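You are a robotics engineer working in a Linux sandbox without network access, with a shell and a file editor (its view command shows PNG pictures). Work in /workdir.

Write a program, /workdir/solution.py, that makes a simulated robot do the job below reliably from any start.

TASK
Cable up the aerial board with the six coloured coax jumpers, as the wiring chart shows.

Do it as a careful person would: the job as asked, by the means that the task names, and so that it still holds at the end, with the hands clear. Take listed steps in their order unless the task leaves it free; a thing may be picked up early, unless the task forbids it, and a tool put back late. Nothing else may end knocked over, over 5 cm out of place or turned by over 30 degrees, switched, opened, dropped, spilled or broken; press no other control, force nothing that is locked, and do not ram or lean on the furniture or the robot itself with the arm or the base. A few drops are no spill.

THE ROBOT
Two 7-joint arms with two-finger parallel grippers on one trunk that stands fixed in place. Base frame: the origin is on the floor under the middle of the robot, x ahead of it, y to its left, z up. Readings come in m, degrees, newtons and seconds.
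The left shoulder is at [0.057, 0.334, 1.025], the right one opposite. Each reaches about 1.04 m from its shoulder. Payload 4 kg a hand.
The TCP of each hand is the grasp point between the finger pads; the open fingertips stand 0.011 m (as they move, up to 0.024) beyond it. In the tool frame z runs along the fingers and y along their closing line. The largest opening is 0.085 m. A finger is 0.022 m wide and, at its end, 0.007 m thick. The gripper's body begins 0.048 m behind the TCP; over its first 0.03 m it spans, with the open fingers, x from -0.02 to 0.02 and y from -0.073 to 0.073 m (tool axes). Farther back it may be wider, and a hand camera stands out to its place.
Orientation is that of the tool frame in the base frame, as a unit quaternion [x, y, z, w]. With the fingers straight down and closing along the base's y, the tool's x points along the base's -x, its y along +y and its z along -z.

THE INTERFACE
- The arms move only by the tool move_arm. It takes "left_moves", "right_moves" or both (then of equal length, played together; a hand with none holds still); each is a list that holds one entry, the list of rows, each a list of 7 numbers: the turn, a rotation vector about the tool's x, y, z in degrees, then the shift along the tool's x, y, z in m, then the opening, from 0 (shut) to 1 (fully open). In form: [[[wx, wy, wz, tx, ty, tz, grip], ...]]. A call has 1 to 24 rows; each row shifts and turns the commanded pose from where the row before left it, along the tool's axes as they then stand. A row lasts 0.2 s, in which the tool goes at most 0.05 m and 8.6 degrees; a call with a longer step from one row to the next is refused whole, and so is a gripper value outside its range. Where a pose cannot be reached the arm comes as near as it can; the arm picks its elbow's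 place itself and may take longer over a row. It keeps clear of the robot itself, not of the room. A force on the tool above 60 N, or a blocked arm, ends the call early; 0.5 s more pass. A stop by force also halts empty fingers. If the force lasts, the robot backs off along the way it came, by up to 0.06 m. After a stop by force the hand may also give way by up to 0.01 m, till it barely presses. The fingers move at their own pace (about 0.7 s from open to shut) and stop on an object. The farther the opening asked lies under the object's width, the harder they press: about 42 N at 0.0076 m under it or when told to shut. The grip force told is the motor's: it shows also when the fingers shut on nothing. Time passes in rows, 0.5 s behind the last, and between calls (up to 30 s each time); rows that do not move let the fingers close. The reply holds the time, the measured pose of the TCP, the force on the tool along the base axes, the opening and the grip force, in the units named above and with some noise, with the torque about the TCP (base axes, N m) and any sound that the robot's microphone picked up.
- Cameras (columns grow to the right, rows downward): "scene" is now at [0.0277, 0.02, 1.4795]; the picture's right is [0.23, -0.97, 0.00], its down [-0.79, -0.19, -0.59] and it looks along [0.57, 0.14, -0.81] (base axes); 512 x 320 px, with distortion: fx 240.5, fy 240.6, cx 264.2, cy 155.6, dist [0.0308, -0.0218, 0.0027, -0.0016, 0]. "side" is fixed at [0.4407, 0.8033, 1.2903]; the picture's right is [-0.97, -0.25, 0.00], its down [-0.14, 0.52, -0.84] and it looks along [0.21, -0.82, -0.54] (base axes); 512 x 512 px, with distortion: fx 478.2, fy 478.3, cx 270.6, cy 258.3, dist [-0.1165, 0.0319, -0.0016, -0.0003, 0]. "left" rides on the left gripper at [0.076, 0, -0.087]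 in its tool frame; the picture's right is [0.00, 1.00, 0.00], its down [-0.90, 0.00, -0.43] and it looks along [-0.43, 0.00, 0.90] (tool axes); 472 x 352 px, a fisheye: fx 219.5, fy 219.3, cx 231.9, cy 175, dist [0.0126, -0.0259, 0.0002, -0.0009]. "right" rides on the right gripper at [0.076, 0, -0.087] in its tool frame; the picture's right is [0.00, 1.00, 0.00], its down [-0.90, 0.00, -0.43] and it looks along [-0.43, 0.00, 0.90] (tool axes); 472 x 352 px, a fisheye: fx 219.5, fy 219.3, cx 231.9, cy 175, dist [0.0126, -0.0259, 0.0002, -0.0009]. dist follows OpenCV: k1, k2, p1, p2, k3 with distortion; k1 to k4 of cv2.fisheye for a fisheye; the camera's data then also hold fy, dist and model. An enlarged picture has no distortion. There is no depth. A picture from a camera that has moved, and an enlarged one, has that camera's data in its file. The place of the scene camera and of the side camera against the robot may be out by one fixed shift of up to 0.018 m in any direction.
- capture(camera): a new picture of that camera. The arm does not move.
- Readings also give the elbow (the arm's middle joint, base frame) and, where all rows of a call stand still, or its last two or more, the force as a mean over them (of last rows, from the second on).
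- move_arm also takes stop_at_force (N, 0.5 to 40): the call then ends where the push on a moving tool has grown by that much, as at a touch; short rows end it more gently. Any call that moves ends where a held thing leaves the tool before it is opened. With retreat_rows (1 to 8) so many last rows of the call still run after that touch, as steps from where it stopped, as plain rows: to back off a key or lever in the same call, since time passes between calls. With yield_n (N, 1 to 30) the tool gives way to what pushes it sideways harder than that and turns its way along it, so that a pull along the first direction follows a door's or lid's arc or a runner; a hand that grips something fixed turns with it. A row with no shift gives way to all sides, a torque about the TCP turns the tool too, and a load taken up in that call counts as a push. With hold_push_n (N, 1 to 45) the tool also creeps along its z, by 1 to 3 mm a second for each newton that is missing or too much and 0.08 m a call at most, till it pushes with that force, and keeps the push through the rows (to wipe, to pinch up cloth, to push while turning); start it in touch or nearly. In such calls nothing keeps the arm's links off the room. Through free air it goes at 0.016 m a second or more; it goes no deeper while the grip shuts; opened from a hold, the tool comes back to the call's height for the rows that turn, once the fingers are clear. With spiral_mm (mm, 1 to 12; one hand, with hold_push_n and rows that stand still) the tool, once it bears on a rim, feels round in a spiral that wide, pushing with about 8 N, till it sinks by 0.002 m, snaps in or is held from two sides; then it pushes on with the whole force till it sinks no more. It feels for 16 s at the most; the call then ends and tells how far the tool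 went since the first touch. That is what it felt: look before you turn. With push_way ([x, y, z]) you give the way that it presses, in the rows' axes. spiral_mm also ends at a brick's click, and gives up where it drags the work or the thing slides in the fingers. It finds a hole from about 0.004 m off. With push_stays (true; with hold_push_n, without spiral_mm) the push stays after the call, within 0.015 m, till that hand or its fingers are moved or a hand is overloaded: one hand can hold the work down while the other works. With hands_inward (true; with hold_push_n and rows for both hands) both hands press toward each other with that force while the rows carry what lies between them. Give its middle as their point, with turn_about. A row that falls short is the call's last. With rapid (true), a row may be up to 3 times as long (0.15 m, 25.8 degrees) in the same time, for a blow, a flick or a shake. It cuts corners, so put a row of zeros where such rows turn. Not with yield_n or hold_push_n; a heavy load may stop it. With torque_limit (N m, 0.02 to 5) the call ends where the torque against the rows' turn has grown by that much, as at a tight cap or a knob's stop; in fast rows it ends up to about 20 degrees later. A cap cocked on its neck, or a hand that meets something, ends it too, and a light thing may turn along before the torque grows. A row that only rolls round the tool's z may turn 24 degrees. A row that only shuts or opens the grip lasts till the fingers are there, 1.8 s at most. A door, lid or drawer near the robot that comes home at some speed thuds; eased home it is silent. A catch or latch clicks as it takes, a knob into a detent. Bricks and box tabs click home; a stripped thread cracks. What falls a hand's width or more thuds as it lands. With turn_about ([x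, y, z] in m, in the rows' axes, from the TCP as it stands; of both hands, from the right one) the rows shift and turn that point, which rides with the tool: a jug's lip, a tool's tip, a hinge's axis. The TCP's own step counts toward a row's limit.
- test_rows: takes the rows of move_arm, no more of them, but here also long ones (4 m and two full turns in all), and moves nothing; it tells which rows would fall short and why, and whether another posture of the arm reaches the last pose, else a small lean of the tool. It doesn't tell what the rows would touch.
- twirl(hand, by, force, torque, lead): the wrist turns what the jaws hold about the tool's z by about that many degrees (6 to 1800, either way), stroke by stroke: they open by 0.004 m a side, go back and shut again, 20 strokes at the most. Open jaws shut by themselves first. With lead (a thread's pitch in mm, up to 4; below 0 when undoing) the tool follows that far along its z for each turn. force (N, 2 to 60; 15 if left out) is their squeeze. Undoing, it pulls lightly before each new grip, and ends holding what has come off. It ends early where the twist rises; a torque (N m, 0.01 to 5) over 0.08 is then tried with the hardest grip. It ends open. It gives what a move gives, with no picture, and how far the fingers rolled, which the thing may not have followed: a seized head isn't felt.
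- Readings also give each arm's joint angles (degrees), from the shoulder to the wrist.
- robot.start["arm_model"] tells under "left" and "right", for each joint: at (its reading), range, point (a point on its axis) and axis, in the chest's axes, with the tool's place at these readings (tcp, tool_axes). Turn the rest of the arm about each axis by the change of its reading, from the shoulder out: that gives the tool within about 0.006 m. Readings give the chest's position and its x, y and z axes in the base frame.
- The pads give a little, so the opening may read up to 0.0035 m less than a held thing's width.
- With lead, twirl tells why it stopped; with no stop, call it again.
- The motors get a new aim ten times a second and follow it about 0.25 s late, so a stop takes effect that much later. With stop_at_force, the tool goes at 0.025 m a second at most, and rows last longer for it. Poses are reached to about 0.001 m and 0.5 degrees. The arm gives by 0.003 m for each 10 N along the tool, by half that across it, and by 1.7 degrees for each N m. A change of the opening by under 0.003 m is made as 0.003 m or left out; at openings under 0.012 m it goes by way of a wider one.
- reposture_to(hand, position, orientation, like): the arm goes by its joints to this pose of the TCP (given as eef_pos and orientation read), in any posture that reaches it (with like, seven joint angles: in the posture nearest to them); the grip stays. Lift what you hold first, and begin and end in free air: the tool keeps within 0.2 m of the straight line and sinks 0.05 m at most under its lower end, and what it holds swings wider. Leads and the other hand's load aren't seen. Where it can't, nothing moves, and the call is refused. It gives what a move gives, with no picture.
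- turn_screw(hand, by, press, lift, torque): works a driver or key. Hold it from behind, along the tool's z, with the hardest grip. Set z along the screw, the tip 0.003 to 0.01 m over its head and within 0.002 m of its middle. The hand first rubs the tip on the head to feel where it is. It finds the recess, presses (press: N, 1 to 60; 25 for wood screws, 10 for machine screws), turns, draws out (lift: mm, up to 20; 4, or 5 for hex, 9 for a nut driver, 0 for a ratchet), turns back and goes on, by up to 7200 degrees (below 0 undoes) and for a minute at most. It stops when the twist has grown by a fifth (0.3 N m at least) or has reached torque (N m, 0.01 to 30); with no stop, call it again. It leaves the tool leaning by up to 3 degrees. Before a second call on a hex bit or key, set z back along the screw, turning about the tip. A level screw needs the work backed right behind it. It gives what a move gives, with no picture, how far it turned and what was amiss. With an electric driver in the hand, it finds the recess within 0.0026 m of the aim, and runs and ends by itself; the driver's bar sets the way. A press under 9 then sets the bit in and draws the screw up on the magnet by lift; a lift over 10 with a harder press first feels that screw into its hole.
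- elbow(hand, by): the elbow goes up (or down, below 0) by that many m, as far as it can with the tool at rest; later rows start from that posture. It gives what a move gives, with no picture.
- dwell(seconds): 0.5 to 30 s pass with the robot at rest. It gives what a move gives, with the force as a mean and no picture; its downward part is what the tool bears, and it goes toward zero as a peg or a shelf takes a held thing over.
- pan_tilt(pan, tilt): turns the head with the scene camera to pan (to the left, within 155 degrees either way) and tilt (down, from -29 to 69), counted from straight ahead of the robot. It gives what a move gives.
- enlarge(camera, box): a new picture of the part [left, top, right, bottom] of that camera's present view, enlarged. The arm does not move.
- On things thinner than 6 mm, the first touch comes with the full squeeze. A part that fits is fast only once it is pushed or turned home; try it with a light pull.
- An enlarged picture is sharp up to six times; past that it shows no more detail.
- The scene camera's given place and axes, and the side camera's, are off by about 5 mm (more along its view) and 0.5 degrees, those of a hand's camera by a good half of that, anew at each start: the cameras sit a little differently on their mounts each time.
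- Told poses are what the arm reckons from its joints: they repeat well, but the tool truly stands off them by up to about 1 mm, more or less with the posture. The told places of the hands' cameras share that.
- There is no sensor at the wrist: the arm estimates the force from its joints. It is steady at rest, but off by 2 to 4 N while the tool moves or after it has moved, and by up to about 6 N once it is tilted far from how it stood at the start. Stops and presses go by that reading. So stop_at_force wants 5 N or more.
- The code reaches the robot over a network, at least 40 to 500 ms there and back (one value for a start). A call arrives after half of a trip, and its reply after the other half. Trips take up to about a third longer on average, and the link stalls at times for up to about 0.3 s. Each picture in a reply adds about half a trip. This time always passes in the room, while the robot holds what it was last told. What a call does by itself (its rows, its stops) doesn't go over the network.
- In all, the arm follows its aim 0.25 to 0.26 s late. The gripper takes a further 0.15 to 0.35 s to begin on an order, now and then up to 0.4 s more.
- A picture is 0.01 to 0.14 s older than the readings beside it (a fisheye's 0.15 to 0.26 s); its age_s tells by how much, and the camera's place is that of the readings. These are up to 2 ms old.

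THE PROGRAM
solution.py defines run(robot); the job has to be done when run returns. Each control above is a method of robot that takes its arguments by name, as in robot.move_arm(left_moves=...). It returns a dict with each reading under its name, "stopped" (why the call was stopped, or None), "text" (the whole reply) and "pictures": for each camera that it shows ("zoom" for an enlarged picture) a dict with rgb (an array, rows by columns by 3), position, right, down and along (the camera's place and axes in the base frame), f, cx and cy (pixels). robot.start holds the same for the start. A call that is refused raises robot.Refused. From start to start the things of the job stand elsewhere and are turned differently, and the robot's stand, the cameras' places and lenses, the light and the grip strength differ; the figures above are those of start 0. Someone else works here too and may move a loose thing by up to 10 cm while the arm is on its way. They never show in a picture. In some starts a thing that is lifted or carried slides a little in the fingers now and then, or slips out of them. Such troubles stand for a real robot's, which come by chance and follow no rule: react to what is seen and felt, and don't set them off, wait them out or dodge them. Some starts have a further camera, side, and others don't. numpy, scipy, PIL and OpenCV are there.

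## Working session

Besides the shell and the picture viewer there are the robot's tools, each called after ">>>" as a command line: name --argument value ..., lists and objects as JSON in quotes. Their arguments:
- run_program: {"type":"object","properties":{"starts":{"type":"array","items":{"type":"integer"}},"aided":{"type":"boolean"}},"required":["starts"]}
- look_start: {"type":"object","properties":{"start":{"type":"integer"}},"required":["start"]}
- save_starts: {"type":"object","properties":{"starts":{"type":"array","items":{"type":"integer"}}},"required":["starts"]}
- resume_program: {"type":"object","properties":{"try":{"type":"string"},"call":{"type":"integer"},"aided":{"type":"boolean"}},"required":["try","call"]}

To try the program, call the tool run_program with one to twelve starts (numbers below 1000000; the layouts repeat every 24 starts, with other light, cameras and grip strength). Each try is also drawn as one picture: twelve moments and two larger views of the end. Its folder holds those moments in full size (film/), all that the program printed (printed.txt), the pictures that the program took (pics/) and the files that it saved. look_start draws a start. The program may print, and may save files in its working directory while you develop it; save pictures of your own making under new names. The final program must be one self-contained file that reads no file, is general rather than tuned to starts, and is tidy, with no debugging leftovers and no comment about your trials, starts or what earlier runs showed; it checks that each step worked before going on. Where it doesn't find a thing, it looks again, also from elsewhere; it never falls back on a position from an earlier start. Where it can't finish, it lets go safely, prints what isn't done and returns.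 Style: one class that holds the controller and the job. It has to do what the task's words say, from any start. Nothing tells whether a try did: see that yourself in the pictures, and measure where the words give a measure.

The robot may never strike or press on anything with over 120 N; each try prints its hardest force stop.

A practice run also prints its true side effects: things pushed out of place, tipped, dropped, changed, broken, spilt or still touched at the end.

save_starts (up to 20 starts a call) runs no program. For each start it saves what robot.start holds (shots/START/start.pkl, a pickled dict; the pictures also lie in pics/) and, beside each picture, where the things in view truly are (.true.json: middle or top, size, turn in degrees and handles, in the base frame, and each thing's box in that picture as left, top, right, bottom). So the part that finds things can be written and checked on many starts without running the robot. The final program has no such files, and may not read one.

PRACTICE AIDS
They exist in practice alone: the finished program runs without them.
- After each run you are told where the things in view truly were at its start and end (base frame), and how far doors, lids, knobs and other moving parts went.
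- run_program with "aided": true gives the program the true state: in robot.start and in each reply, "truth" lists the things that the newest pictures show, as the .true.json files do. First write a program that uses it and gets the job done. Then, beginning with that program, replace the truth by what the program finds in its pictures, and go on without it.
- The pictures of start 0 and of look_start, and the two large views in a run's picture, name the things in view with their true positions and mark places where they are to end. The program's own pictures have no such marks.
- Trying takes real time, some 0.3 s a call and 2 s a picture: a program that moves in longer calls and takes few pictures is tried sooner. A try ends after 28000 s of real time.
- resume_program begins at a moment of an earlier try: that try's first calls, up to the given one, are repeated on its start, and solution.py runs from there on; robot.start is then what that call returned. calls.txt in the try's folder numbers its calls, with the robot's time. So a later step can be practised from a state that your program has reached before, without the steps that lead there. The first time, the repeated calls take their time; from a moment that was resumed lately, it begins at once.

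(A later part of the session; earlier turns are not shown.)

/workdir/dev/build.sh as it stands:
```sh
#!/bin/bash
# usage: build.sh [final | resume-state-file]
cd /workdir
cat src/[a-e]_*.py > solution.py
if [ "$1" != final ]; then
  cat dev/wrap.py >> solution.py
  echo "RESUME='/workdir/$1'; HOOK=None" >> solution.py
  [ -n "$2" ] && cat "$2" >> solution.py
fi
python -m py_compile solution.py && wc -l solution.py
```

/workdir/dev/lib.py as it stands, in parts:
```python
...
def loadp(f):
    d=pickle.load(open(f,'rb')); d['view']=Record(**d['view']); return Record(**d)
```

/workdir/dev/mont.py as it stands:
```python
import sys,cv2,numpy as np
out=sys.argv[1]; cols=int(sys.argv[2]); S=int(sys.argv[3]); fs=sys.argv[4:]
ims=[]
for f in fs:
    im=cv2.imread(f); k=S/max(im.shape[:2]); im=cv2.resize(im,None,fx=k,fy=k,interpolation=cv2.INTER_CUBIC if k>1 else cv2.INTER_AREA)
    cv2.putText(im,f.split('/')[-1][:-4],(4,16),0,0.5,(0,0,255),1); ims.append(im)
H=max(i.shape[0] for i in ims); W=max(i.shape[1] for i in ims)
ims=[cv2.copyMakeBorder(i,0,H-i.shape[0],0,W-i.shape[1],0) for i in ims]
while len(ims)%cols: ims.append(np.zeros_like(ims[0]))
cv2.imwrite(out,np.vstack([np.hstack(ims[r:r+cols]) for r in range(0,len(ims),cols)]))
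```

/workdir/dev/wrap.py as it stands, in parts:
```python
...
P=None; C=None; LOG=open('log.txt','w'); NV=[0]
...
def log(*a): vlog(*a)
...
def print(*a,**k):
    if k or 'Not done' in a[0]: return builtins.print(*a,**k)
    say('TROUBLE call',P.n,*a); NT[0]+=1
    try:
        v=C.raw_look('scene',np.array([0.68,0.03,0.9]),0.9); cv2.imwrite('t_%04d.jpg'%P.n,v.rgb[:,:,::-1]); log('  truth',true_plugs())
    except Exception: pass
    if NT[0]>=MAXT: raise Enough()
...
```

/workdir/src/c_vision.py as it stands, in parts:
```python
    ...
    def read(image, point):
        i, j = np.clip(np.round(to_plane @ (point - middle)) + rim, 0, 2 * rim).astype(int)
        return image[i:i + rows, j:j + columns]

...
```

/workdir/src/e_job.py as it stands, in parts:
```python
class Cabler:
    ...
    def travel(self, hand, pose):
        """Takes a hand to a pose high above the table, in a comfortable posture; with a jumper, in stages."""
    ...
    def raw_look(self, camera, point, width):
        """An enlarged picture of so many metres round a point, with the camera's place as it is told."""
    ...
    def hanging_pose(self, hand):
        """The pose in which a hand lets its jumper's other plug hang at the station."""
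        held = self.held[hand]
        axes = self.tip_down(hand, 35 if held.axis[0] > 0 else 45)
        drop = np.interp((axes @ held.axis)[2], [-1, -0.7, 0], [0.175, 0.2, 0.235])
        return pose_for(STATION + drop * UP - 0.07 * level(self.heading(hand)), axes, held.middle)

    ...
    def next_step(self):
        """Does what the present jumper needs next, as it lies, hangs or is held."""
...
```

>>> run_program --starts '[34,35,39,40,44,45,46,47]' --aided true

```text
start 34: the program ran to its end; ended at 1100 s after 602 calls; force stops 0; side effects: none; picture: runs/043_start34/film.png
truly, at the start (base frame, m): black coax jumper middle [0.598, 0.363, 0.743]; black coax plug middle [0.686, 0.376, 0.747], turned -73.0 degrees; black coax plug middle [0.681, 0.329, 0.747], turned 81.0 degrees; white coax jumper middle [0.836, 0.048, 0.745]; white coax plug middle [0.84, -0.042, 0.748], turned 28.0 degrees; white coax plug middle [0.794, -0.03, 0.747], turned -12.0 degrees; yellow coax jumper middle [0.833, 0.327, 0.743]; yellow coax plug middle [0.745, 0.316, 0.747], turned -100.0 degrees; yellow coax plug middle [0.752, 0.363, 0.747], turned -100.0 degrees; red coax jumper middle [0.522, -0.209, 0.743]; red coax plug middle [0.592, -0.153, 0.747], turned -66.0 degrees; red coax plug middle [0.611, -0.196, 0.747], turned -66.0 degrees; blue coax jumper middle [0.871, 0.08, 0.745]; blue coax plug middle [0.863, 0.169, 0.748], turned -140.0 degrees; blue coax plug middle [0.909, 0.16, 0.747], turned 170.0 degrees; green coax jumper middle [0.879, -0.232, 0.743]
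truly, at the end (base frame, m): black coax jumper middle [0.645, 0.177, 0.84]; black coax plug middle [0.603, 0.221, 0.803], turned 35.0 degrees; black coax plug middle [0.682, 0.218, 0.803], turned -143.0 degrees; white coax jumper middle [0.648, 0.179, 0.822]; white coax plug middle [0.68, 0.147, 0.803], turned -158.0 degrees; white coax plug middle [0.603, 0.169, 0.803], turned -165.0 degrees; yellow coax jumper middle [0.643, 0.12, 0.87]; yellow coax plug middle [0.6, 0.087, 0.803], turned -148.0 degrees; yellow coax plug middle [0.679, 0.087, 0.803], turned -131.0 degrees; red coax jumper middle [0.638, -0.025, 0.883]; red coax plug middle [0.599, 0.033, 0.803], turned -139.0 degrees; red coax plug middle [0.675, -0.069, 0.803], turned -130.0 degrees; blue coax jumper middle [0.631, 0.041, 0.835]; blue coax plug middle [0.597, -0.013, 0.803], turned -144.0 degrees; blue coax plug middle [0.677, 0.019, 0.803], turned -80.0 degrees; green coax jumper middle [0.629, -0.009, 0.836]
end: calls 602 clock 1100.0 seated 12

start 35: the program ran to its end; ended at 1040 s after 607 calls; force stops 0; side effects: none; picture: runs/043_start35/film.png
truly, at the start (base frame, m): black coax jumper middle [0.531, 0.256, 0.742]; black coax plug middle [0.619, 0.239, 0.747], turned 64.0 degrees; black coax plug middle [0.598, 0.196, 0.747], turned 64.0 degrees; white coax jumper middle [0.935, -0.152, 0.75]; white coax plug middle [0.921, -0.233, 0.748], turned 170.0 degrees; white coax plug middle [0.868, -0.201, 0.747], turned 116.0 degrees; yellow coax jumper middle [0.935, 0.277, 0.743]; yellow coax plug middle [0.869, 0.217, 0.747], turned -65.0 degrees; yellow coax plug middle [0.847, 0.259, 0.747], turned -65.0 degrees; red coax jumper middle [0.506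, -0.298, 0.737]; red coax plug middle [0.594, -0.293, 0.747], turned 78.0 degrees; red coax plug middle [0.584, -0.34, 0.747], turned 68.0 degrees; blue coax jumper middle [0.859, -0.073, 0.743]; blue coax plug middle [0.864, 0.016, 0.747], turned 128.0 degrees; blue coax plug middle [0.903, 0.002, 0.747], turned -17.0 degrees; green coax jumper middle [0.804, -0.289, 0.743]
truly, at the end (base frame, m): black coax jumper middle [0.673, 0.11, 0.882]; black coax plug middle [0.709, 0.088, 0.803], turned 133.0 degrees; black coax plug middle [0.63, 0.089, 0.803], turned 138.0 degrees; white coax jumper middle [0.677, 0.06, 0.836]; white coax plug middle [0.63, 0.037, 0.803], turned 50.0 degrees; white coax plug middle [0.709, 0.017, 0.803], turned 2.0 degrees; yellow coax jumper middle [0.677, -0.006, 0.845]; yellow coax plug middle [0.709, -0.043, 0.803], turned 141.0 degrees; yellow coax plug middle [0.63, -0.045, 0.803], turned -111.0 degrees; red coax jumper middle [0.693, -0.127, 0.866]; red coax plug middle [0.708, -0.199, 0.803], turned 131.0 degrees; red coax plug middle [0.629, -0.099, 0.803], turned -27.0 degrees; blue coax jumper middle [0.661, -0.09, 0.83]; blue coax plug middle [0.708, -0.111, 0.803], turned 96.0 degrees; blue coax plug middle [0.629, -0.145, 0.803], turned 26.0 degrees; green coax jumper middle [0.664, -0.14, 0.837]
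end: calls 607 clock 1039.8 seated 12

start 39: the program ran to its end; ended at 955 s after 592 calls; force stops 0; side effects: none; picture: runs/043_start39/film.png
truly, at the start (base frame, m): black coax jumper middle [0.603, 0.249, 0.743]; black coax plug middle [0.688, 0.276, 0.747], turned -64.0 degrees; black coax plug middle [0.69, 0.228, 0.747], turned 90.0 degrees; white coax jumper middle [0.873, -0.021, 0.743]; white coax plug middle [0.858, -0.11, 0.747], turned -34.0 degrees; white coax plug middle [0.815, -0.088, 0.747], turned 155.0 degrees; yellow coax jumper middle [0.845, 0.277, 0.743]; yellow coax plug middle [0.756, 0.273, 0.747], turned -106.0 degrees; yellow coax plug middle [0.767, 0.32, 0.747], turned -105.0 degrees; red coax jumper middle [0.58, -0.217, 0.743]; red coax plug middle [0.669, -0.22, 0.747], turned -106.0 degrees; red coax plug middle [0.655, -0.265, 0.747], turned -106.0 degrees; blue coax jumper middle [0.833, -0.017, 0.744]; blue coax plug middle [0.819, 0.033, 0.747], turned -142.0 degrees; blue coax plug middle [0.856, 0.063, 0.747], turned -137.0 degrees; green coax jumper middle [0.943, -0.251, 0.743]
truly, at the end (base frame, m): black coax jumper middle [0.661, 0.17, 0.882]; black coax plug middle [0.697, 0.149, 0.803], turned 136.0 degrees; black coax plug middle [0.618, 0.147, 0.803], turned 139.0 degrees; white coax jumper middle [0.665, 0.107, 0.82]; white coax plug middle [0.699, 0.077, 0.803], turned -148.0 degrees; white coax plug middle [0.62, 0.095, 0.803], turned -158.0 degrees; yellow coax jumper middle [0.663, 0.048, 0.869]; yellow coax plug middle [0.621, 0.013, 0.803], turned -149.0 degrees; yellow coax plug middle [0.7, 0.017, 0.803], turned -123.0 degrees; red coax jumper middle [0.664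, -0.097, 0.883]; red coax plug middle [0.623, -0.041, 0.803], turned -136.0 degrees; red coax plug middle [0.704, -0.139, 0.803], turned -137.0 degrees; blue coax jumper middle [0.702, -0.086, 0.818]; blue coax plug middle [0.701, -0.052, 0.804], turned 82.0 degrees; blue coax plug middle [0.624, -0.087, 0.803], turned 164.0 degrees; green coax jumper middle [0.666, -0.081, 0.868]
end: calls 592 clock 954.6 seated 12

start 40: the program ran to its end; ended at 1230 s after 661 calls; force stops 0; side effects: none; picture: runs/043_start40/film.png
truly, at the start (base frame, m): black coax jumper middle [0.548, 0.276, 0.743]; black coax plug middle [0.637, 0.275, 0.747], turned -83.0 degrees; black coax plug middle [0.623, 0.229, 0.747], turned 71.0 degrees; white coax jumper middle [0.819, -0.064, 0.745]; white coax plug middle [0.86, -0.143, 0.747], turned 17.0 degrees; white coax plug middle [0.805, -0.153, 0.747], turned 7.0 degrees; yellow coax jumper middle [0.823, 0.321, 0.743]; yellow coax plug middle [0.751, 0.271, 0.747], turned -70.0 degrees; yellow coax plug middle [0.733, 0.316, 0.747], turned -85.0 degrees; red coax jumper middle [0.594, -0.29, 0.743]; red coax plug middle [0.676, -0.255, 0.747], turned -81.0 degrees; red coax plug middle [0.682, -0.303, 0.747], turned -81.0 degrees; blue coax jumper middle [0.824, -0.025, 0.745]; blue coax plug middle [0.835, 0.065, 0.747], turned 166.0 degrees; blue coax plug middle [0.88, 0.043, 0.747], turned 158.0 degrees; green coax jumper middle [0.884, -0.281, 0.743]
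truly, at the end (base frame, m): black coax jumper middle [0.667, 0.171, 0.875]; black coax plug middle [0.699, 0.144, 0.803], turned 141.0 degrees; black coax plug middle [0.62, 0.145, 0.803], turned 136.0 degrees; white coax jumper middle [0.658, 0.085, 0.887]; white coax plug middle [0.62, 0.093, 0.803], turned -129.0 degrees; white coax plug middle [0.699, 0.072, 0.803], turned -97.0 degrees; yellow coax jumper middle [0.659, 0.044, 0.871]; yellow coax plug middle [0.62, 0.011, 0.803], turned -139.0 degrees; yellow coax plug middle [0.699, 0.013, 0.803], turned -133.0 degrees; red coax jumper middle [0.659, -0.102, 0.883]; red coax plug middle [0.62, -0.043, 0.803], turned -136.0 degrees; red coax plug middle [0.698, -0.143, 0.803], turned -138.0 degrees; blue coax jumper middle [0.663, -0.107, 0.819]; blue coax plug middle [0.619, -0.089, 0.803], turned -49.0 degrees; blue coax plug middle [0.698, -0.056, 0.803], turned 151.0 degrees; green coax jumper middle [0.645, -0.093, 0.83]
TROUBLE call 504 green jumper: the plug has shifted in the fingers
end: calls 660 clock 1229.8 seated 12

start 44: the program ran to its end; ended at 965 s after 595 calls; force stops 0; side effects: none; picture: runs/043_start44/film.png
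truly, at the start (base frame, m): black coax jumper middle [0.486, 0.28, 0.743]; black coax plug middle [0.575, 0.287, 0.747], turned 79.0 degrees; black coax plug middle [0.566, 0.24, 0.747], turned 80.0 degrees; white coax jumper middle [0.826, -0.11, 0.743]; white coax plug middle [0.852, -0.195, 0.747], turned -155.0 degrees; white coax plug middle [0.804, -0.196, 0.747], turned -1.0 degrees; yellow coax jumper middle [0.888, 0.254, 0.743]; yellow coax plug middle [0.799, 0.242, 0.747], turned -100.0 degrees; yellow coax plug middle [0.806, 0.29, 0.747], turned -100.0 degrees; red coax jumper middle [0.528, -0.303, 0.743]; red coax plug middle [0.615, -0.28, 0.747], turned 86.0 degrees; red coax plug middle [0.614, -0.328, 0.747], turned -90.0 degrees; blue coax jumper middle [0.769, 0.166, 0.743]; blue coax plug middle [0.691, 0.216, 0.747], turned -149.0 degrees; blue coax plug middle [0.732, 0.241, 0.747], turned 33.0 degrees; green coax jumper middle [0.765, -0.314, 0.743]
truly, at the end (base frame, m): black coax jumper middle [0.647, 0.14, 0.883]; black coax plug middle [0.681, 0.117, 0.803], turned 135.0 degrees; black coax plug middle [0.602, 0.121, 0.803], turned 138.0 degrees; white coax jumper middle [0.655, 0.082, 0.873]; white coax plug middle [0.6, 0.069, 0.803], turned 152.0 degrees; white coax plug middle [0.677, 0.045, 0.803], turned -137.0 degrees; yellow coax jumper middle [0.64, 0.02, 0.868]; yellow coax plug middle [0.595, -0.013, 0.803], turned -149.0 degrees; yellow coax plug middle [0.674, -0.015, 0.803], turned -141.0 degrees; red coax jumper middle [0.657, -0.095, 0.86]; red coax plug middle [0.666, -0.17, 0.803], turned 148.0 degrees; red coax plug middle [0.593, -0.067, 0.803], turned -39.0 degrees; blue coax jumper middle [0.622, -0.061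, 0.834]; blue coax plug middle [0.671, -0.083, 0.803], turned 138.0 degrees; blue coax plug middle [0.59, -0.113, 0.803], turned -71.0 degrees; green coax jumper middle [0.629, -0.125, 0.882]
end: calls 595 clock 964.6 seated 12

start 45: the program ran to its end; ended at 954 s after 590 calls; force stops 0; side effects: none; picture: runs/043_start45/film.png
truly, at the start (base frame, m): black coax jumper middle [0.546, 0.362, 0.743]; black coax plug middle [0.609, 0.424, 0.747], turned -38.0 degrees; black coax plug middle [0.633, 0.382, 0.747], turned 116.0 degrees; white coax jumper middle [0.857, -0.003, 0.743]; white coax plug middle [0.876, -0.091, 0.747], turned -160.0 degrees; white coax plug middle [0.828, -0.088, 0.747], turned -6.0 degrees; yellow coax jumper middle [0.847, 0.346, 0.743]; yellow coax plug middle [0.759, 0.361, 0.747], turned -117.0 degrees; yellow coax plug middle [0.78, 0.404, 0.747], turned -117.0 degrees; red coax jumper middle [0.527, -0.216, 0.743]; red coax plug middle [0.602, -0.167, 0.747], turned -68.0 degrees; red coax plug middle [0.617, -0.213, 0.747], turned -72.0 degrees; blue coax jumper middle [0.898, 0.131, 0.743]; blue coax plug middle [0.848, 0.205, 0.747], turned 23.0 degrees; blue coax plug middle [0.894, 0.22, 0.747], turned 20.0 degrees; green coax jumper middle [0.779, -0.225, 0.743]
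truly, at the end (base frame, m): black coax jumper middle [0.629, 0.17, 0.852]; black coax plug middle [0.588, 0.212, 0.803], turned 41.0 degrees; black coax plug middle [0.667, 0.21, 0.803], turned -155.0 degrees; white coax jumper middle [0.643, 0.185, 0.852]; white coax plug middle [0.665, 0.138, 0.803], turned 124.0 degrees; white coax plug middle [0.586, 0.16, 0.803], turned -71.0 degrees; yellow coax jumper middle [0.634, 0.116, 0.855]; yellow coax plug middle [0.663, 0.079, 0.803], turned 136.0 degrees; yellow coax plug middle [0.584, 0.078, 0.803], turned -81.0 degrees; red coax jumper middle [0.622, -0.034, 0.883]; red coax plug middle [0.583, 0.024, 0.803], turned -141.0 degrees; red coax plug middle [0.66, -0.077, 0.803], turned -130.0 degrees; blue coax jumper middle [0.617, 0.034, 0.846]; blue coax plug middle [0.582, -0.022, 0.803], turned -154.0 degrees; blue coax plug middle [0.662, 0.01, 0.803], turned -136.0 degrees; green coax jumper middle [0.621, -0.017, 0.832]
end: calls 590 clock 953.5 seated 12

start 46: the program ran to its end; ended at 911 s after 572 calls; force stops 0; side effects: none; picture: runs/043_start46/film.png
truly, at the start (base frame, m): black coax jumper middle [0.593, 0.403, 0.743]; black coax plug middle [0.682, 0.409, 0.747], turned -79.0 degrees; black coax plug middle [0.672, 0.362, 0.747], turned 75.0 degrees; white coax jumper middle [0.851, -0.01, 0.743]; white coax plug middle [0.883, -0.093, 0.747], turned -172.0 degrees; white coax plug middle [0.836, -0.098, 0.747], turned 87.0 degrees; yellow coax jumper middle [0.9, 0.351, 0.743]; yellow coax plug middle [0.817, 0.317, 0.747], turned -85.0 degrees; yellow coax plug middle [0.812, 0.364, 0.747], turned -85.0 degrees; red coax jumper middle [0.589, -0.185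, 0.743]; red coax plug middle [0.659, -0.13, 0.747], turned -65.0 degrees; red coax plug middle [0.678, -0.174, 0.747], turned -66.0 degrees; blue coax jumper middle [0.765, 0.082, 0.743]; blue coax plug middle [0.795, 0.166, 0.747], turned -29.0 degrees; blue coax plug middle [0.834, 0.138, 0.747], turned -35.0 degrees; green coax jumper middle [0.822, -0.109, 0.743]
truly, at the end (base frame, m): black coax jumper middle [0.647, 0.206, 0.848]; black coax plug middle [0.606, 0.248, 0.803], turned 38.0 degrees; black coax plug middle [0.686, 0.246, 0.803], turned -157.0 degrees; white coax jumper middle [0.661, 0.221, 0.846]; white coax plug middle [0.683, 0.174, 0.803], turned 140.0 degrees; white coax plug middle [0.605, 0.196, 0.803], turned -81.0 degrees; yellow coax jumper middle [0.651, 0.151, 0.852]; yellow coax plug middle [0.682, 0.114, 0.803], turned 133.0 degrees; yellow coax plug middle [0.602, 0.114, 0.803], turned -106.0 degrees; red coax jumper middle [0.664, 0.031, 0.866]; red coax plug middle [0.677, -0.041, 0.803], turned 154.0 degrees; red coax plug middle [0.602, 0.06, 0.803], turned -43.0 degrees; blue coax jumper middle [0.64, 0.061, 0.833]; blue coax plug middle [0.68, 0.046, 0.803], turned 168.0 degrees; blue coax plug middle [0.6, 0.014, 0.803], turned -122.0 degrees; green coax jumper middle [0.633, 0.024, 0.853]
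end: calls 571 clock 910.5 seated 12

start 47: the program ran to its end; ended at 524 s after 384 calls; force stops 0; side effects: none; picture: runs/043_start47/film.png
truly, at the start (base frame, m): black coax jumper middle [0.546, 0.262, 0.743]; black coax plug middle [0.611, 0.324, 0.747], turned -38.0 degrees; black coax plug middle [0.633, 0.281, 0.747], turned 116.0 degrees; white coax jumper middle [0.804, -0.012, 0.745]; white coax plug middle [0.844, -0.09, 0.747], turned 25.0 degrees; white coax plug middle [0.803, -0.102, 0.747], turned 14.0 degrees; yellow coax jumper middle [0.79, 0.271, 0.743]; yellow coax plug middle [0.728, 0.207, 0.747], turned -62.0 degrees; yellow coax plug middle [0.704, 0.249, 0.747], turned -62.0 degrees; red coax jumper middle [0.577, -0.256, 0.743]; red coax plug middle [0.665, -0.271, 0.747], turned -114.0 degrees; red coax plug middle [0.645, -0.314, 0.747], turned -114.0 degrees; blue coax jumper middle [0.836, 0.066, 0.746]; blue coax plug middle [0.827, 0.151, 0.747], turned 178.0 degrees; blue coax plug middle [0.863, 0.152, 0.747], turned 176.0 degrees; green coax jumper middle [0.915, -0.191, 0.743]
truly, at the end (base frame, m): black coax jumper middle [0.667, 0.091, 0.857]; black coax plug middle [0.623, 0.131, 0.803], turned 38.0 degrees; black coax plug middle [0.702, 0.13, 0.803], turned -146.0 degrees; white coax jumper middle [0.666, 0.074, 0.886]; white coax plug middle [0.623, 0.08, 0.803], turned -133.0 degrees; white coax plug middle [0.702, 0.059, 0.803], turned -84.0 degrees; yellow coax jumper middle [0.67, 0.034, 0.86]; yellow coax plug middle [0.701, -0.001, 0.803], turned 130.0 degrees; yellow coax plug middle [0.622, -0.002, 0.803], turned -89.0 degrees; red coax jumper middle [0.577,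 -0.256, 0.743]; red coax plug middle [0.665, -0.271, 0.747], turned -114.0 degrees; red coax plug middle [0.645, -0.314, 0.747], turned -114.0 degrees; blue coax jumper middle [0.989, 0.329, 0.743]; blue coax plug middle [0.975, 0.426, 0.747], turned 171.0 degrees; blue coax plug middle [1.07, 0.386, 0.747], turned -38.0 degrees; green coax jumper middle [0.915, -0.191, 0.743]
TROUBLE call 308 blue jumper: no hand can get at the jumper
TROUBLE call 319 blue jumper: no hand can get at the jumper
TROUBLE call 334 blue jumper: no hand can get at the jumper
TROUBLE call 345 blue jumper: no hand can get at the jumper
TROUBLE call 356 blue jumper: no hand can get at the jumper
TROUBLE call 371 blue jumper: no hand can get at the jumper
TROUBLE call 382 blue jumper: no hand can get at the jumper
end: calls 383 clock 520.1 seated 6
```

```bash
cd /workdir; dev/L 043_start47 118 160 170; dev/L 043_start47 295 310 170; ls runs/043_start47/film runs/043_start47/t_*; dev/L 043_start40 480 560 150 | grep -v "hanging\|follow"
```

```text
121 193   pressed (True, True)
125 202   seated FILTER IN right BA [0.6218 0.1326 0.7903] true (array([0.623, 0.131, 0.803]), 1)
125 202 == step white {'left': None, 'right': None} 2
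125 202 pick_up
130 213   top 0.91 [0. 0. 0. 0.]
136 213   grasp left 5.1 [ 0.8386 -0.0772  0.7658] z [ 0.3372 -0.6246 -0.7044] y [-0.8322 -0.5476  0.0872] x [ 0.4402 -0.5568  0.7044] D 0.710 open 32 14
140 230   grasp left 4.8 [ 0.8376 -0.077   0.7658] z [ 0.3676 -0.6072 -0.7044] y [-0.8041 -0.588   0.0872] x [ 0.4671 -0.5344  0.7044] D 0.702 open 32 14
146 237   took left 0.014 [-4.5  0.  21.1]
148 242 == step white {'left': False, 'right': None} 2
148 242 take_hanging right
155 262   hanging [0.6173 0.0294 0.9868] [-0.1401 -0.0325 -0.9896] 8 [0.51 0.52] err [-0.7  1.4  0.8] tilt 9 1.3s
158 265   hanging [0.6174 0.0295 0.9867] [-0.1489 -0.0311 -0.9884] 9 [0.51 0.52] err [-0.6  1.5  0.7] tilt 9 1.0s
160 269   follow [ 0.1 -0.1 -0.5] 0.57 terr [-1.   0.6  0.8] tilt 9
297 463   seated SPLITTER IN left BA [ 0.6214 -0.0014  0.7903] true (array([ 0.622, -0.002,  0.803]), 0)
297 463 == step blue {'left': None, 'right': None} 6
297 463 pick_up
302 474   top 0.84 [0. 0. 0. 0.]
308 474 TROUBLE call 308 blue jumper: no hand can get at the jumper
309 474   truth [(array([0.975, 0.426, 0.747]), 90), (array([1.07 , 0.386, 0.747]), 90)]
runs/043_start47/t_0309.jpg
runs/043_start47/t_0320.jpg
runs/043_start47/t_0335.jpg
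runs/043_start47/t_0346.jpg
runs/043_start47/t_0357.jpg
runs/043_start47/t_0372.jpg
runs/043_start47/t_0383.jpg

runs/043_start47/film:
00_0s.png
01_23s.png
02_51s.png
03_80s.png
04_110s.png
05_143s.png
06_182s.png
07_231s.png
08_291s.png
09_360s.png
10_446s.png
11_524s.png
480 915   pressed (False, False)
483 919   pressed (False, False)
489 927   pressed (False, False)
494 933   pressed (False, False)
502 945   pressed (True, False)
504 947   held right [ 3.1 -0.9 21.2] ang 63.6 False score 0.63 tilt 13 
504 947 TROUBLE call 504 green jumper: the plug has shifted in the fingers
505 947   truth []
507 952 == step green {'left': True, 'right': False} 8
507 952 hand_over right
512 962 == step green {'left': True, 'right': None} 8
523 979   took right 0.014 [ 5.2  0.  19.9]
524 979   held right [ 4.5 -0.9 20.2] ang 47.9 True score 0.53 tilt 20 
524 979 == step green {'left': False, 'right': True} 8
524 979 hand_over left
529 989 == step green {'left': None, 'right': True} 8
540 1006   took left 0.0136 [ 5.  -0.  20.3]
541 1006   held left [ 3.6  0.9 23.7] ang 46.5 True score 0.41 tilt 29 
541 1006 == step green {'left': True, 'right': True} 8
541 1006 carry_to_board
544 1014 plug_in right FLATS 2
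548 1018   held right [ 4.3 -1.  20.3] ang 47.7 True score 0.54 tilt 0 
555 1028   pressed (True, True)
559 1038   seated FLATS 2 right BA [ 0.6982 -0.0997  0.7904] true None
559 1038 == step green {'left': True, 'right': None} 9
559 1038 plug_in left SPLITTER C
```

View /workdir/runs/043_start47/film.png

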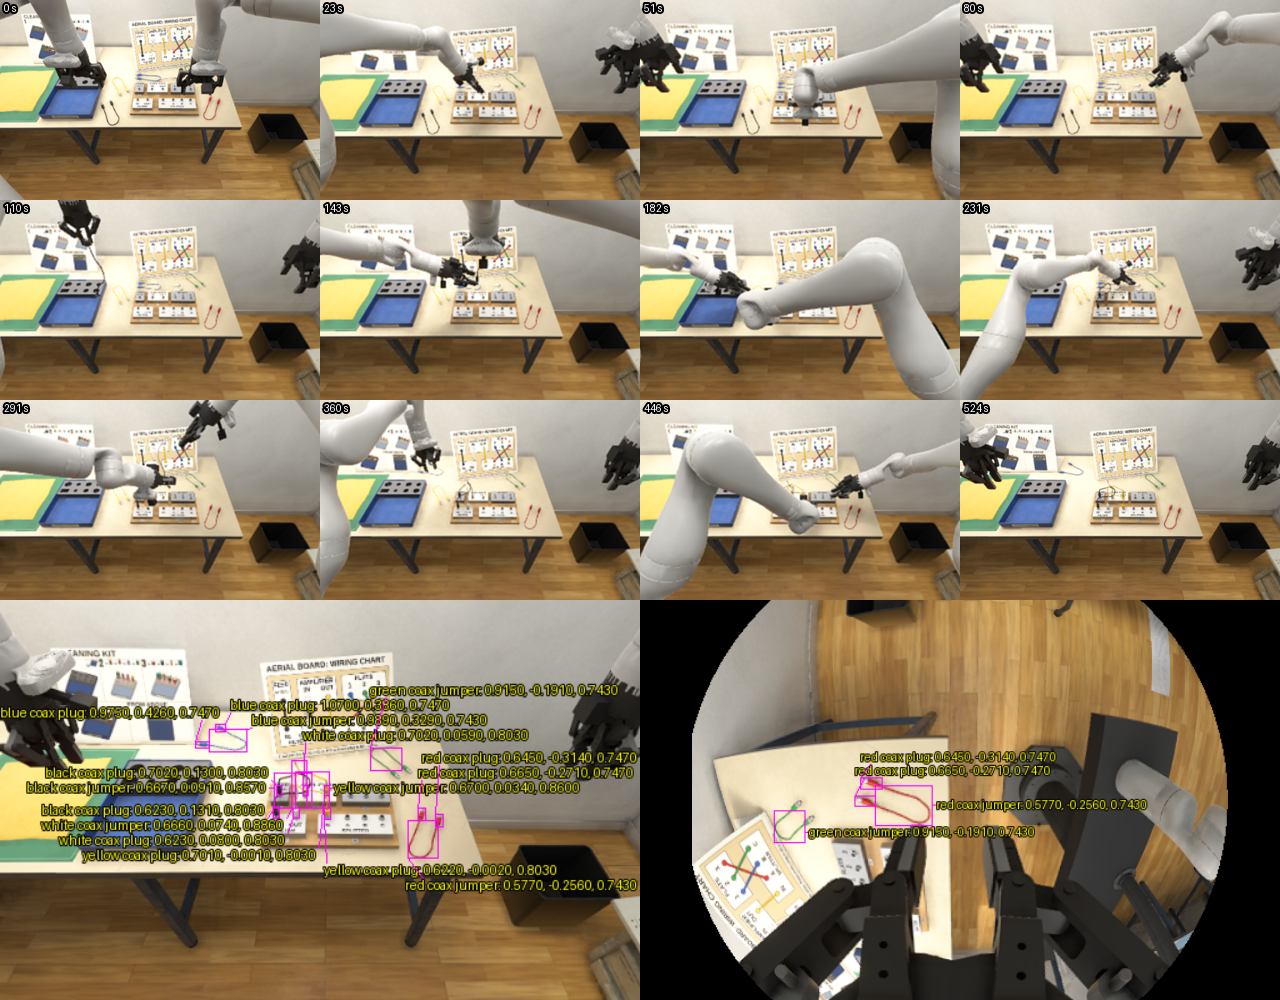

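```bash
cd /workdir; awk '$1>=136 && $1<=155' runs/043_start47/log.txt | grep "move\|reposture" | cut -c1-170; cat > /tmp/hook.py <<'EOF'
def HOOK(C):
    def snap():
        v=C.raw_look('scene',np.array([0.8,0.05,0.93]),0.8); cv2.imwrite('q_%04d.jpg'%P.n,v.rgb[:,:,::-1])
        log('  blue',[(t['name'][-4:],t['centre']) for t in P.truth if t['name'].startswith(('blue coax','white coax plug'))])
    act=C.act
    def act2(control,**k):
        act(control,**k)
        if C.held['left'] and P.n<175: snap()
    snap(); C.act=act2
    C.next_step(); C.travel('left',C.hanging_pose('left'))
EOF
dev/build.sh runs/043_start47/s_0125.pkl /tmp/hook.py
```

```text
137 220    move left 3 [0.4703, 0.4201, 1.1198] [-25.  16. -18.  76.   5.  90. -82.] [-0.5, 0.9, -0.4] 0.0304
138 227    reposture left [ 0.822 -0.046  1.   ] [ 12.  59. -12.  37. -27.  51.  51.] [ 11.  59. -14.  38. -26.  50.  52.]
139 230    move left 9 [0.824, -0.0468, 0.8057] [ 10.  73. -19.  44. -27.  36.  62.] [-1.2, -0.1, 0.9] 0.0304
141 231    move left 3 [0.8239, -0.0468, 0.8058] [ 10.  73. -19.  44. -27.  36.  62.] [-1.2, 0.0, 1.0] 0.0304
142 232    move left 1 [0.8337, -0.0641, 0.7853] [ 12.  76. -17.  40. -27.  35.  58.] [0.4, 0.7, 2.3] 0.0304
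143 233    move left 1 [0.8308, -0.0667, 0.779] [ 12.  76. -17.  41. -28.  34.  59.] [0.4, 0.0, 1.0] 0.0304
144 234    move left 1 [0.8328, -0.0659, 0.7824] [ 13.  76. -17.  41. -28.  34.  59.] [-1.3, 0.2, 0.1] 0.0304
145 235    move left 1 [0.8388, -0.0766, 0.7686] [ 14.  79. -16.  36. -27.  35.  57.] [0.3, -0.2, -0.2] 0.0304
146 237    move left 3 [0.8389, -0.0766, 0.7691] [ 14.  79. -16.  36. -27.  35.  58.] [-0.1, -0.3, 1.0] 0.014
147 238    move left 3 [0.8248, -0.0523, 0.7966] [ 11.  73. -18.  46. -28.  32.  60.] [0.3, -0.6, -0.1] 0.014
148 242    move left 18 [0.8231, -0.0512, 1.1846] [ 10.  48. -18.  40. -28.  44.  51.] [-0.3, -0.1, 0.1] 0.0135
148 242    reposture refused reposture_to it found no way there; nothing moved [0.544 0.    1.17 ] [ 32.  20. -24.  70.  38.  71. 121.]
149 248    move left 24 [0.5492, 0.0008, 1.1717] [ 36.  20. -15.  70.  32.  69. 123.] [-0.5, 0.3, 0.8] 0.0135
150 249    move left 2 [0.5442, 0.0015, 1.1718] [ 37.  19. -15.  71.  34.  69. 123.] [0.0, 1.2, 1.0] 0.0135
151 251    move right 3 [0.4694, -0.4199, 1.1198] [-25.  15. -18.  76.   4.  90.  98.] [-0.5, 0.6, 0.5] 0.0603
152 260    reposture right [ 0.605 -0.139  1.047] [-10.  31. -12.  81. -42.  65. -83.] [-10.  32. -11.  81. -43.  66. -82.]
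153 262    move right 3 [0.6073, -0.1298, 1.0481] [ -9.  32. -11.  81. -43.  65. -83.] [-0.9, -1.4, -0.2] 0.0603
1572 solution.py
```

>>> resume_program --try "043_start47" --call 125 --aided true

```text
start 47: the program ran to its end; ended at 203 s after 1 calls; force stops 0; side effects: none; picture: runs/044_start47/film.png
truly, at the start (base frame, m): black coax jumper middle [0.546, 0.262, 0.743]; black coax plug middle [0.611, 0.324, 0.747], turned -38.0 degrees; black coax plug middle [0.633, 0.281, 0.747], turned 116.0 degrees; white coax jumper middle [0.804, -0.012, 0.745]; white coax plug middle [0.844, -0.09, 0.747], turned 25.0 degrees; white coax plug middle [0.803, -0.102, 0.747], turned 14.0 degrees; yellow coax jumper middle [0.79, 0.271, 0.743]; yellow coax plug middle [0.728, 0.207, 0.747], turned -62.0 degrees; yellow coax plug middle [0.704, 0.249, 0.747], turned -62.0 degrees; red coax jumper middle [0.577, -0.256, 0.743]; red coax plug middle [0.665, -0.271, 0.747], turned -114.0 degrees; red coax plug middle [0.645, -0.314, 0.747], turned -114.0 degrees; blue coax jumper middle [0.836, 0.066, 0.746]; blue coax plug middle [0.827, 0.151, 0.747], turned 178.0 degrees; blue coax plug middle [0.863, 0.152, 0.747], turned 176.0 degrees; green coax jumper middle [0.915, -0.191, 0.743]
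truly, at the end (base frame, m): black coax jumper middle [0.666, 0.099, 0.873]; black coax plug middle [0.623, 0.131, 0.803], turned 38.0 degrees; black coax plug middle [0.702, 0.13, 0.804], turned -146.0 degrees; white coax jumper middle [0.804, -0.012, 0.746]; white coax plug middle [0.844, -0.09, 0.747], turned 25.0 degrees; white coax plug middle [0.803, -0.102, 0.747], turned 15.0 degrees; yellow coax jumper middle [0.79, 0.271, 0.743]; yellow coax plug middle [0.728, 0.207, 0.747], turned -62.0 degrees; yellow coax plug middle [0.704, 0.249, 0.747], turned -62.0 degrees; red coax jumper middle [0.577, -0.256, 0.743]; red coax plug middle [0.665, -0.271, 0.747], turned -114.0 degrees; red coax plug middle [0.645, -0.314, 0.747], turned -114.0 degrees; blue coax jumper middle [0.836, 0.066, 0.746]; blue coax plug middle [0.827, 0.151, 0.747], turned 178.0 degrees; blue coax plug middle [0.863, 0.152, 0.747], turned 176.0 degrees; green coax jumper middle [0.915, -0.191, 0.743]
Traceback (most recent call last):
  File "solution.py", line 1558, in run
    try: HOOK(C) if HOOK else C.run()
         ~~~~^^^
  File "solution.py", line 1572, in HOOK
    C.next_step(); C.travel('left',C.hanging_pose('left'))
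    ~~~~~~~~~~~^^
  File "solution.py", line 1490, in g
    if before: before(self,*a,**k)
               ~~~~~~^^^^^^^^^^^^^
  File "solution.py", line 1499, in state
    dump('s_%04d.pkl'%P.n,({k:v for k,v in vars(s).items() if k!='robot'},P.n)); log('== step',s.colour,{h:v and v.firm for h,v in s.held.items()},len(s.seated))
    ~~~~^^^^^^^^^^^^^^^^^^^^^^^^^^^^^^^^^^^^^^^^^^^^^^^^^^^^^^^^^^^^^^^^^^^^^^^
  File "solution.py", line 1473, in dump
    def dump(name,obj): pickle.dump(obj,open(name,'wb'))
                        ~~~~~~~~~~~^^^^^^^^^^^^^^^^^^^^^
AttributeError: Can't get local object 'HOOK.<locals>.act2'

end: calls 126 clock 202.5 seated 2
```

```bash
cd /workdir; sed -i 's/C.next_step(); /C.pick_up(); /' /tmp/hook.py; dev/build.sh runs/043_start47/s_0125.pkl /tmp/hook.py
```

```text
1572 solution.py
```

>>> resume_program --try "043_start47" --call 125 --aided true

```text
start 47: the program ran to its end; ended at 247 s after 29 calls; force stops 0; side effects: white jumper a is still touched; picture: runs/045_start47/film.png
truly, at the start (base frame, m): black coax jumper middle [0.546, 0.262, 0.743]; black coax plug middle [0.611, 0.324, 0.747], turned -38.0 degrees; black coax plug middle [0.633, 0.281, 0.747], turned 116.0 degrees; white coax jumper middle [0.804, -0.012, 0.745]; white coax plug middle [0.844, -0.09, 0.747], turned 25.0 degrees; white coax plug middle [0.803, -0.102, 0.747], turned 14.0 degrees; yellow coax jumper middle [0.79, 0.271, 0.743]; yellow coax plug middle [0.728, 0.207, 0.747], turned -62.0 degrees; yellow coax plug middle [0.704, 0.249, 0.747], turned -62.0 degrees; red coax jumper middle [0.577, -0.256, 0.743]; red coax plug middle [0.665, -0.271, 0.747], turned -114.0 degrees; red coax plug middle [0.645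, -0.314, 0.747], turned -114.0 degrees; blue coax jumper middle [0.836, 0.066, 0.746]; blue coax plug middle [0.827, 0.151, 0.747], turned 178.0 degrees; blue coax plug middle [0.863, 0.152, 0.747], turned 176.0 degrees; green coax jumper middle [0.915, -0.191, 0.743]
truly, at the end (base frame, m): black coax jumper middle [0.666, 0.099, 0.873]; black coax plug middle [0.623, 0.131, 0.803], turned 38.0 degrees; black coax plug middle [0.702, 0.13, 0.803], turned -146.0 degrees; white coax jumper middle [0.631, 0.017, 1.127]; white coax plug middle [0.56, 0.0, 1.155], turned -16.0 degrees; white coax plug middle [0.63, 0.032, 0.993], turned -83.0 degrees; yellow coax jumper middle [0.79, 0.271, 0.743]; yellow coax plug middle [0.728, 0.207, 0.747], turned -62.0 degrees; yellow coax plug middle [0.704, 0.249, 0.747], turned -62.0 degrees; red coax jumper middle [0.577, -0.256, 0.743]; red coax plug middle [0.665, -0.271, 0.747], turned -114.0 degrees; red coax plug middle [0.645, -0.314, 0.747], turned -114.0 degrees; blue coax jumper middle [0.8, -0.02, 0.751]; blue coax plug middle [0.799, 0.069, 0.749], turned -178.0 degrees; blue coax plug middle [0.839, 0.058, 0.747], turned 169.0 degrees; green coax jumper middle [0.915, -0.191, 0.743]
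end: calls 153 clock 246.8 seated 2
```

```bash
cd /workdir; grep "blue\|took" runs/045_start47/log.txt | cut -c1-260; python dev/mont.py v/m.png 3 500 runs/045_start47/q_*.jpg
```

```text
126 202   blue [('plug', [0.844, -0.09, 0.747]), ('plug', [0.803, -0.102, 0.747]), ('mper', [0.836, 0.066, 0.746]), ('plug', [0.827, 0.151, 0.747]), ('plug', [0.863, 0.152, 0.747])]
145 235   took left 0.0135 [-3.9  0.  20.6]
147 236   blue [('plug', [0.831, -0.065, 0.776]), ('plug', [0.802, -0.102, 0.747]), ('mper', [0.829, 0.069, 0.746]), ('plug', [0.826, 0.157, 0.747]), ('plug', [0.863, 0.15, 0.747])]
149 240   blue [('plug', [0.834, -0.066, 1.166]), ('plug', [0.782, 0.008, 0.912]), ('mper', [0.8, -0.02, 0.751]), ('plug', [0.799, 0.069, 0.749]), ('plug', [0.839, 0.058, 0.747])]
151 246   blue [('plug', [0.564, -0.001, 1.155]), ('plug', [0.648, 0.036, 0.997]), ('mper', [0.8, -0.02, 0.751]), ('plug', [0.799, 0.069, 0.749]), ('plug', [0.839, 0.058, 0.747])]
153 247   blue [('plug', [0.56, 0.0, 1.155]), ('plug', [0.63, 0.032, 0.993]), ('mper', [0.8, -0.02, 0.751]), ('plug', [0.799, 0.069, 0.749]), ('plug', [0.839, 0.058, 0.747])]
```

View /workdir/v/m.png

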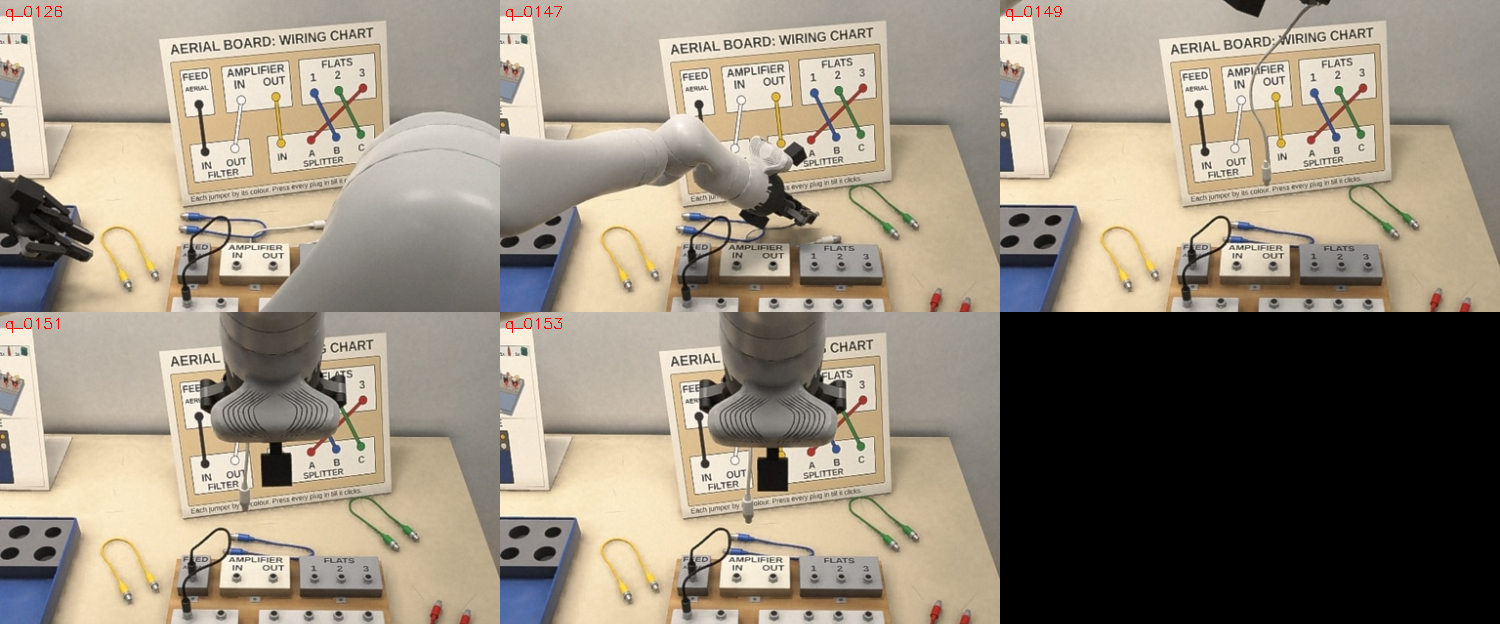

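```bash
cd /workdir; awk '$1>=297 && $1<=320' runs/043_start47/log.txt | grep "lying" | cut -c1-170; grep fixtures runs/043_start47/log.txt; python - <<'EOF'
exec(open('/workdir/dev/lib.py').read())
ims=[]
for n in (154,155,157,158,306,303):
    try: d=loadp('runs/043_start47/v_%04d.pkl'%n)
    except Exception as e: print(n,e); continue
    cv2.imwrite('/tmp/v%d.jpg'%n,d.view.rgb[:,:,::-1])
EOF
python dev/mont.py v/m.png 3 520 /tmp/v155.jpg /tmp/v158.jpg /tmp/v306.jpg runs/043_start47/film/07_231s.png runs/043_start47/film/08_291s.png runs/043_start47/t_0309.jpg
```

```text
308 474   lying [0.9708 0.4263 0.7465] 81 0.43 err [-4.2  0.3 -0.5] tilt 90
319 480   lying [0.971  0.4263 0.7465] 82 0.45 err [-4.   0.3 -0.5] tilt 90
45 83 fixtures [(array([0.701 , 0.469 , 0.7396]), 90, array([0.093, 0.145, 0.047]))]
```

View /workdir/v/m.png

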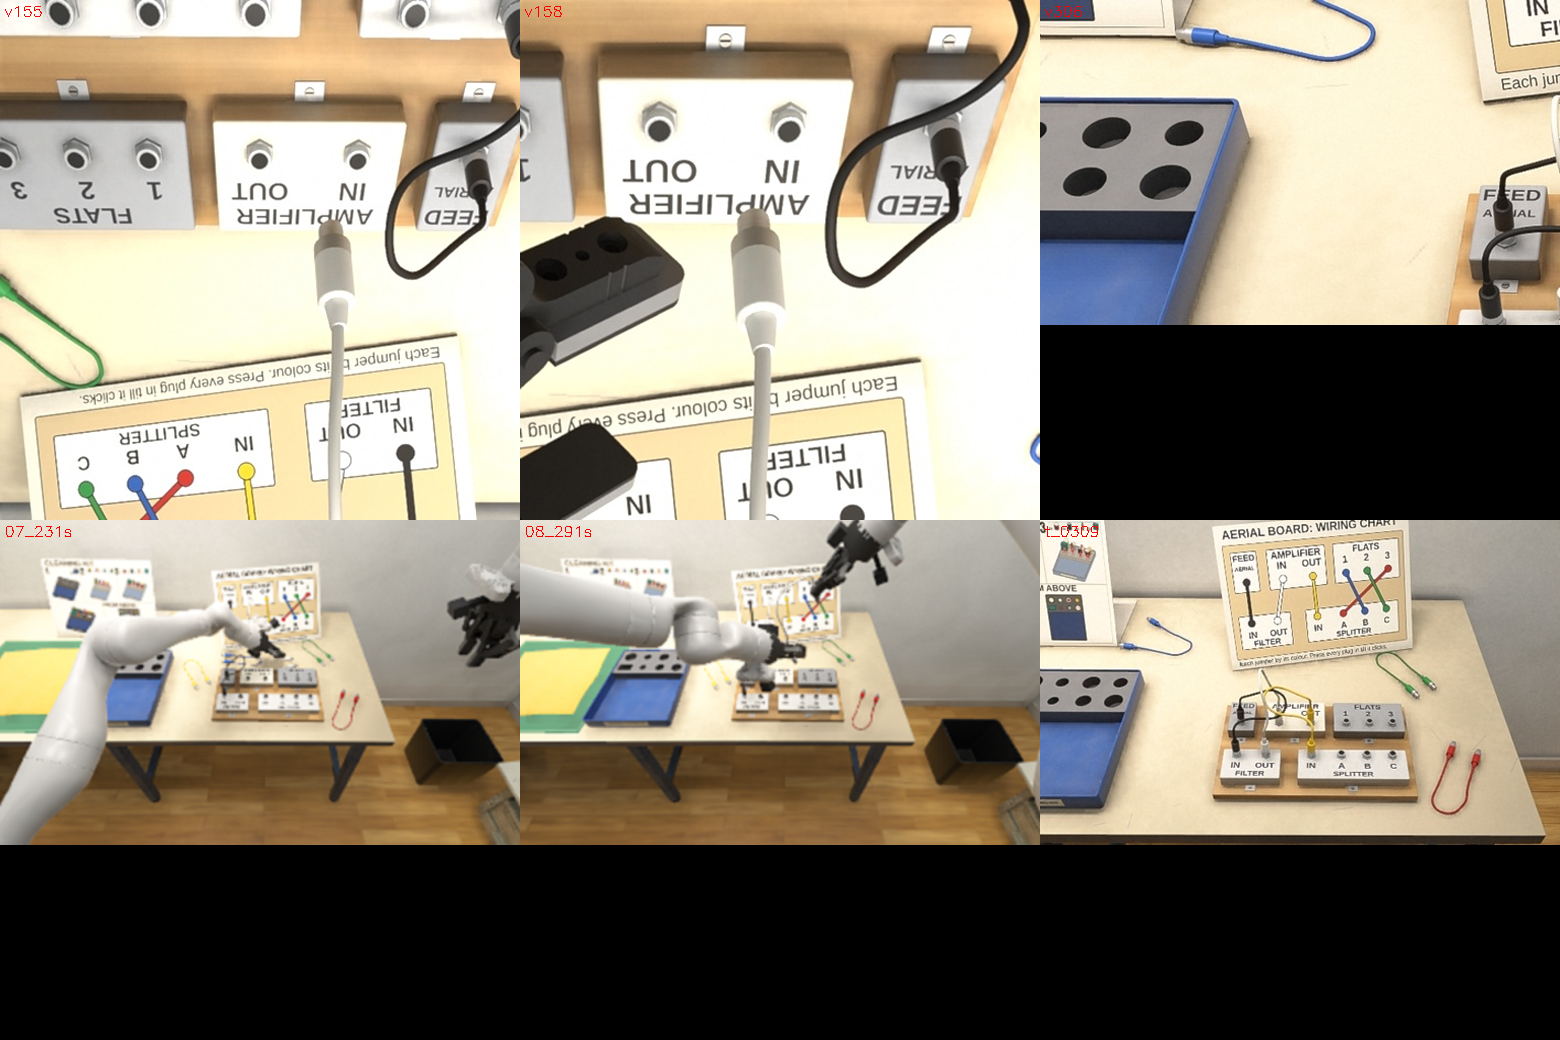

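```bash
cd /workdir; cat > /tmp/hook.py <<'EOF'
def HOOK(C):
    for k in range(3):
        v=C.raw_look('scene',np.array([0.8,0.15,0.93]),0.9); cv2.imwrite('q_%04d.jpg'%P.n,v.rgb[:,:,::-1])
        log('  blue',[(t['name'][-4:],t['centre']) for t in P.truth if t['name'].startswith(('blue coax','white coax plug'))])
EOF
dev/build.sh runs/043_start47/s_0148.pkl /tmp/hook.py
```

```text
1566 solution.py
```

>>> resume_program --try "043_start47" --call 148 --aided true

```text
start 47: the program ran to its end; ended at 243 s after 3 calls; force stops 0; side effects: white jumper a is still touched; picture: runs/046_start47/film.png
truly, at the start (base frame, m): black coax jumper middle [0.546, 0.262, 0.743]; black coax plug middle [0.611, 0.324, 0.747], turned -38.0 degrees; black coax plug middle [0.633, 0.281, 0.747], turned 116.0 degrees; white coax jumper middle [0.804, -0.012, 0.745]; white coax plug middle [0.844, -0.09, 0.747], turned 25.0 degrees; white coax plug middle [0.803, -0.102, 0.747], turned 14.0 degrees; yellow coax jumper middle [0.79, 0.271, 0.743]; yellow coax plug middle [0.728, 0.207, 0.747], turned -62.0 degrees; yellow coax plug middle [0.704, 0.249, 0.747], turned -62.0 degrees; red coax jumper middle [0.577, -0.256, 0.743]; red coax plug middle [0.665, -0.271, 0.747], turned -114.0 degrees; red coax plug middle [0.645, -0.314, 0.747], turned -114.0 degrees; blue coax jumper middle [0.836, 0.066, 0.746]; blue coax plug middle [0.827, 0.151, 0.747], turned 178.0 degrees; blue coax plug middle [0.863, 0.152, 0.747], turned 176.0 degrees; green coax jumper middle [0.915, -0.191, 0.743]
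truly, at the end (base frame, m): black coax jumper middle [0.666, 0.099, 0.873]; black coax plug middle [0.623, 0.131, 0.803], turned 38.0 degrees; black coax plug middle [0.702, 0.13, 0.803], turned -146.0 degrees; white coax jumper middle [0.801, 0.004, 1.056]; white coax plug middle [0.834, -0.066, 1.166], turned 1.0 degrees; white coax plug middle [0.785, -0.004, 0.913], turned -4.0 degrees; yellow coax jumper middle [0.79, 0.271, 0.743]; yellow coax plug middle [0.728, 0.207, 0.747], turned -62.0 degrees; yellow coax plug middle [0.704, 0.249, 0.747], turned -62.0 degrees; red coax jumper middle [0.577, -0.256, 0.743]; red coax plug middle [0.665, -0.271, 0.747], turned -114.0 degrees; red coax plug middle [0.645, -0.314, 0.747], turned -114.0 degrees; blue coax jumper middle [0.827, 0.089, 0.763]; blue coax plug middle [0.826, 0.179, 0.75], turned -124.0 degrees; blue coax plug middle [0.881, 0.161, 0.75], turned -94.0 degrees; green coax jumper middle [0.915, -0.191, 0.743]
end: calls 151 clock 242.5 seated 2
```

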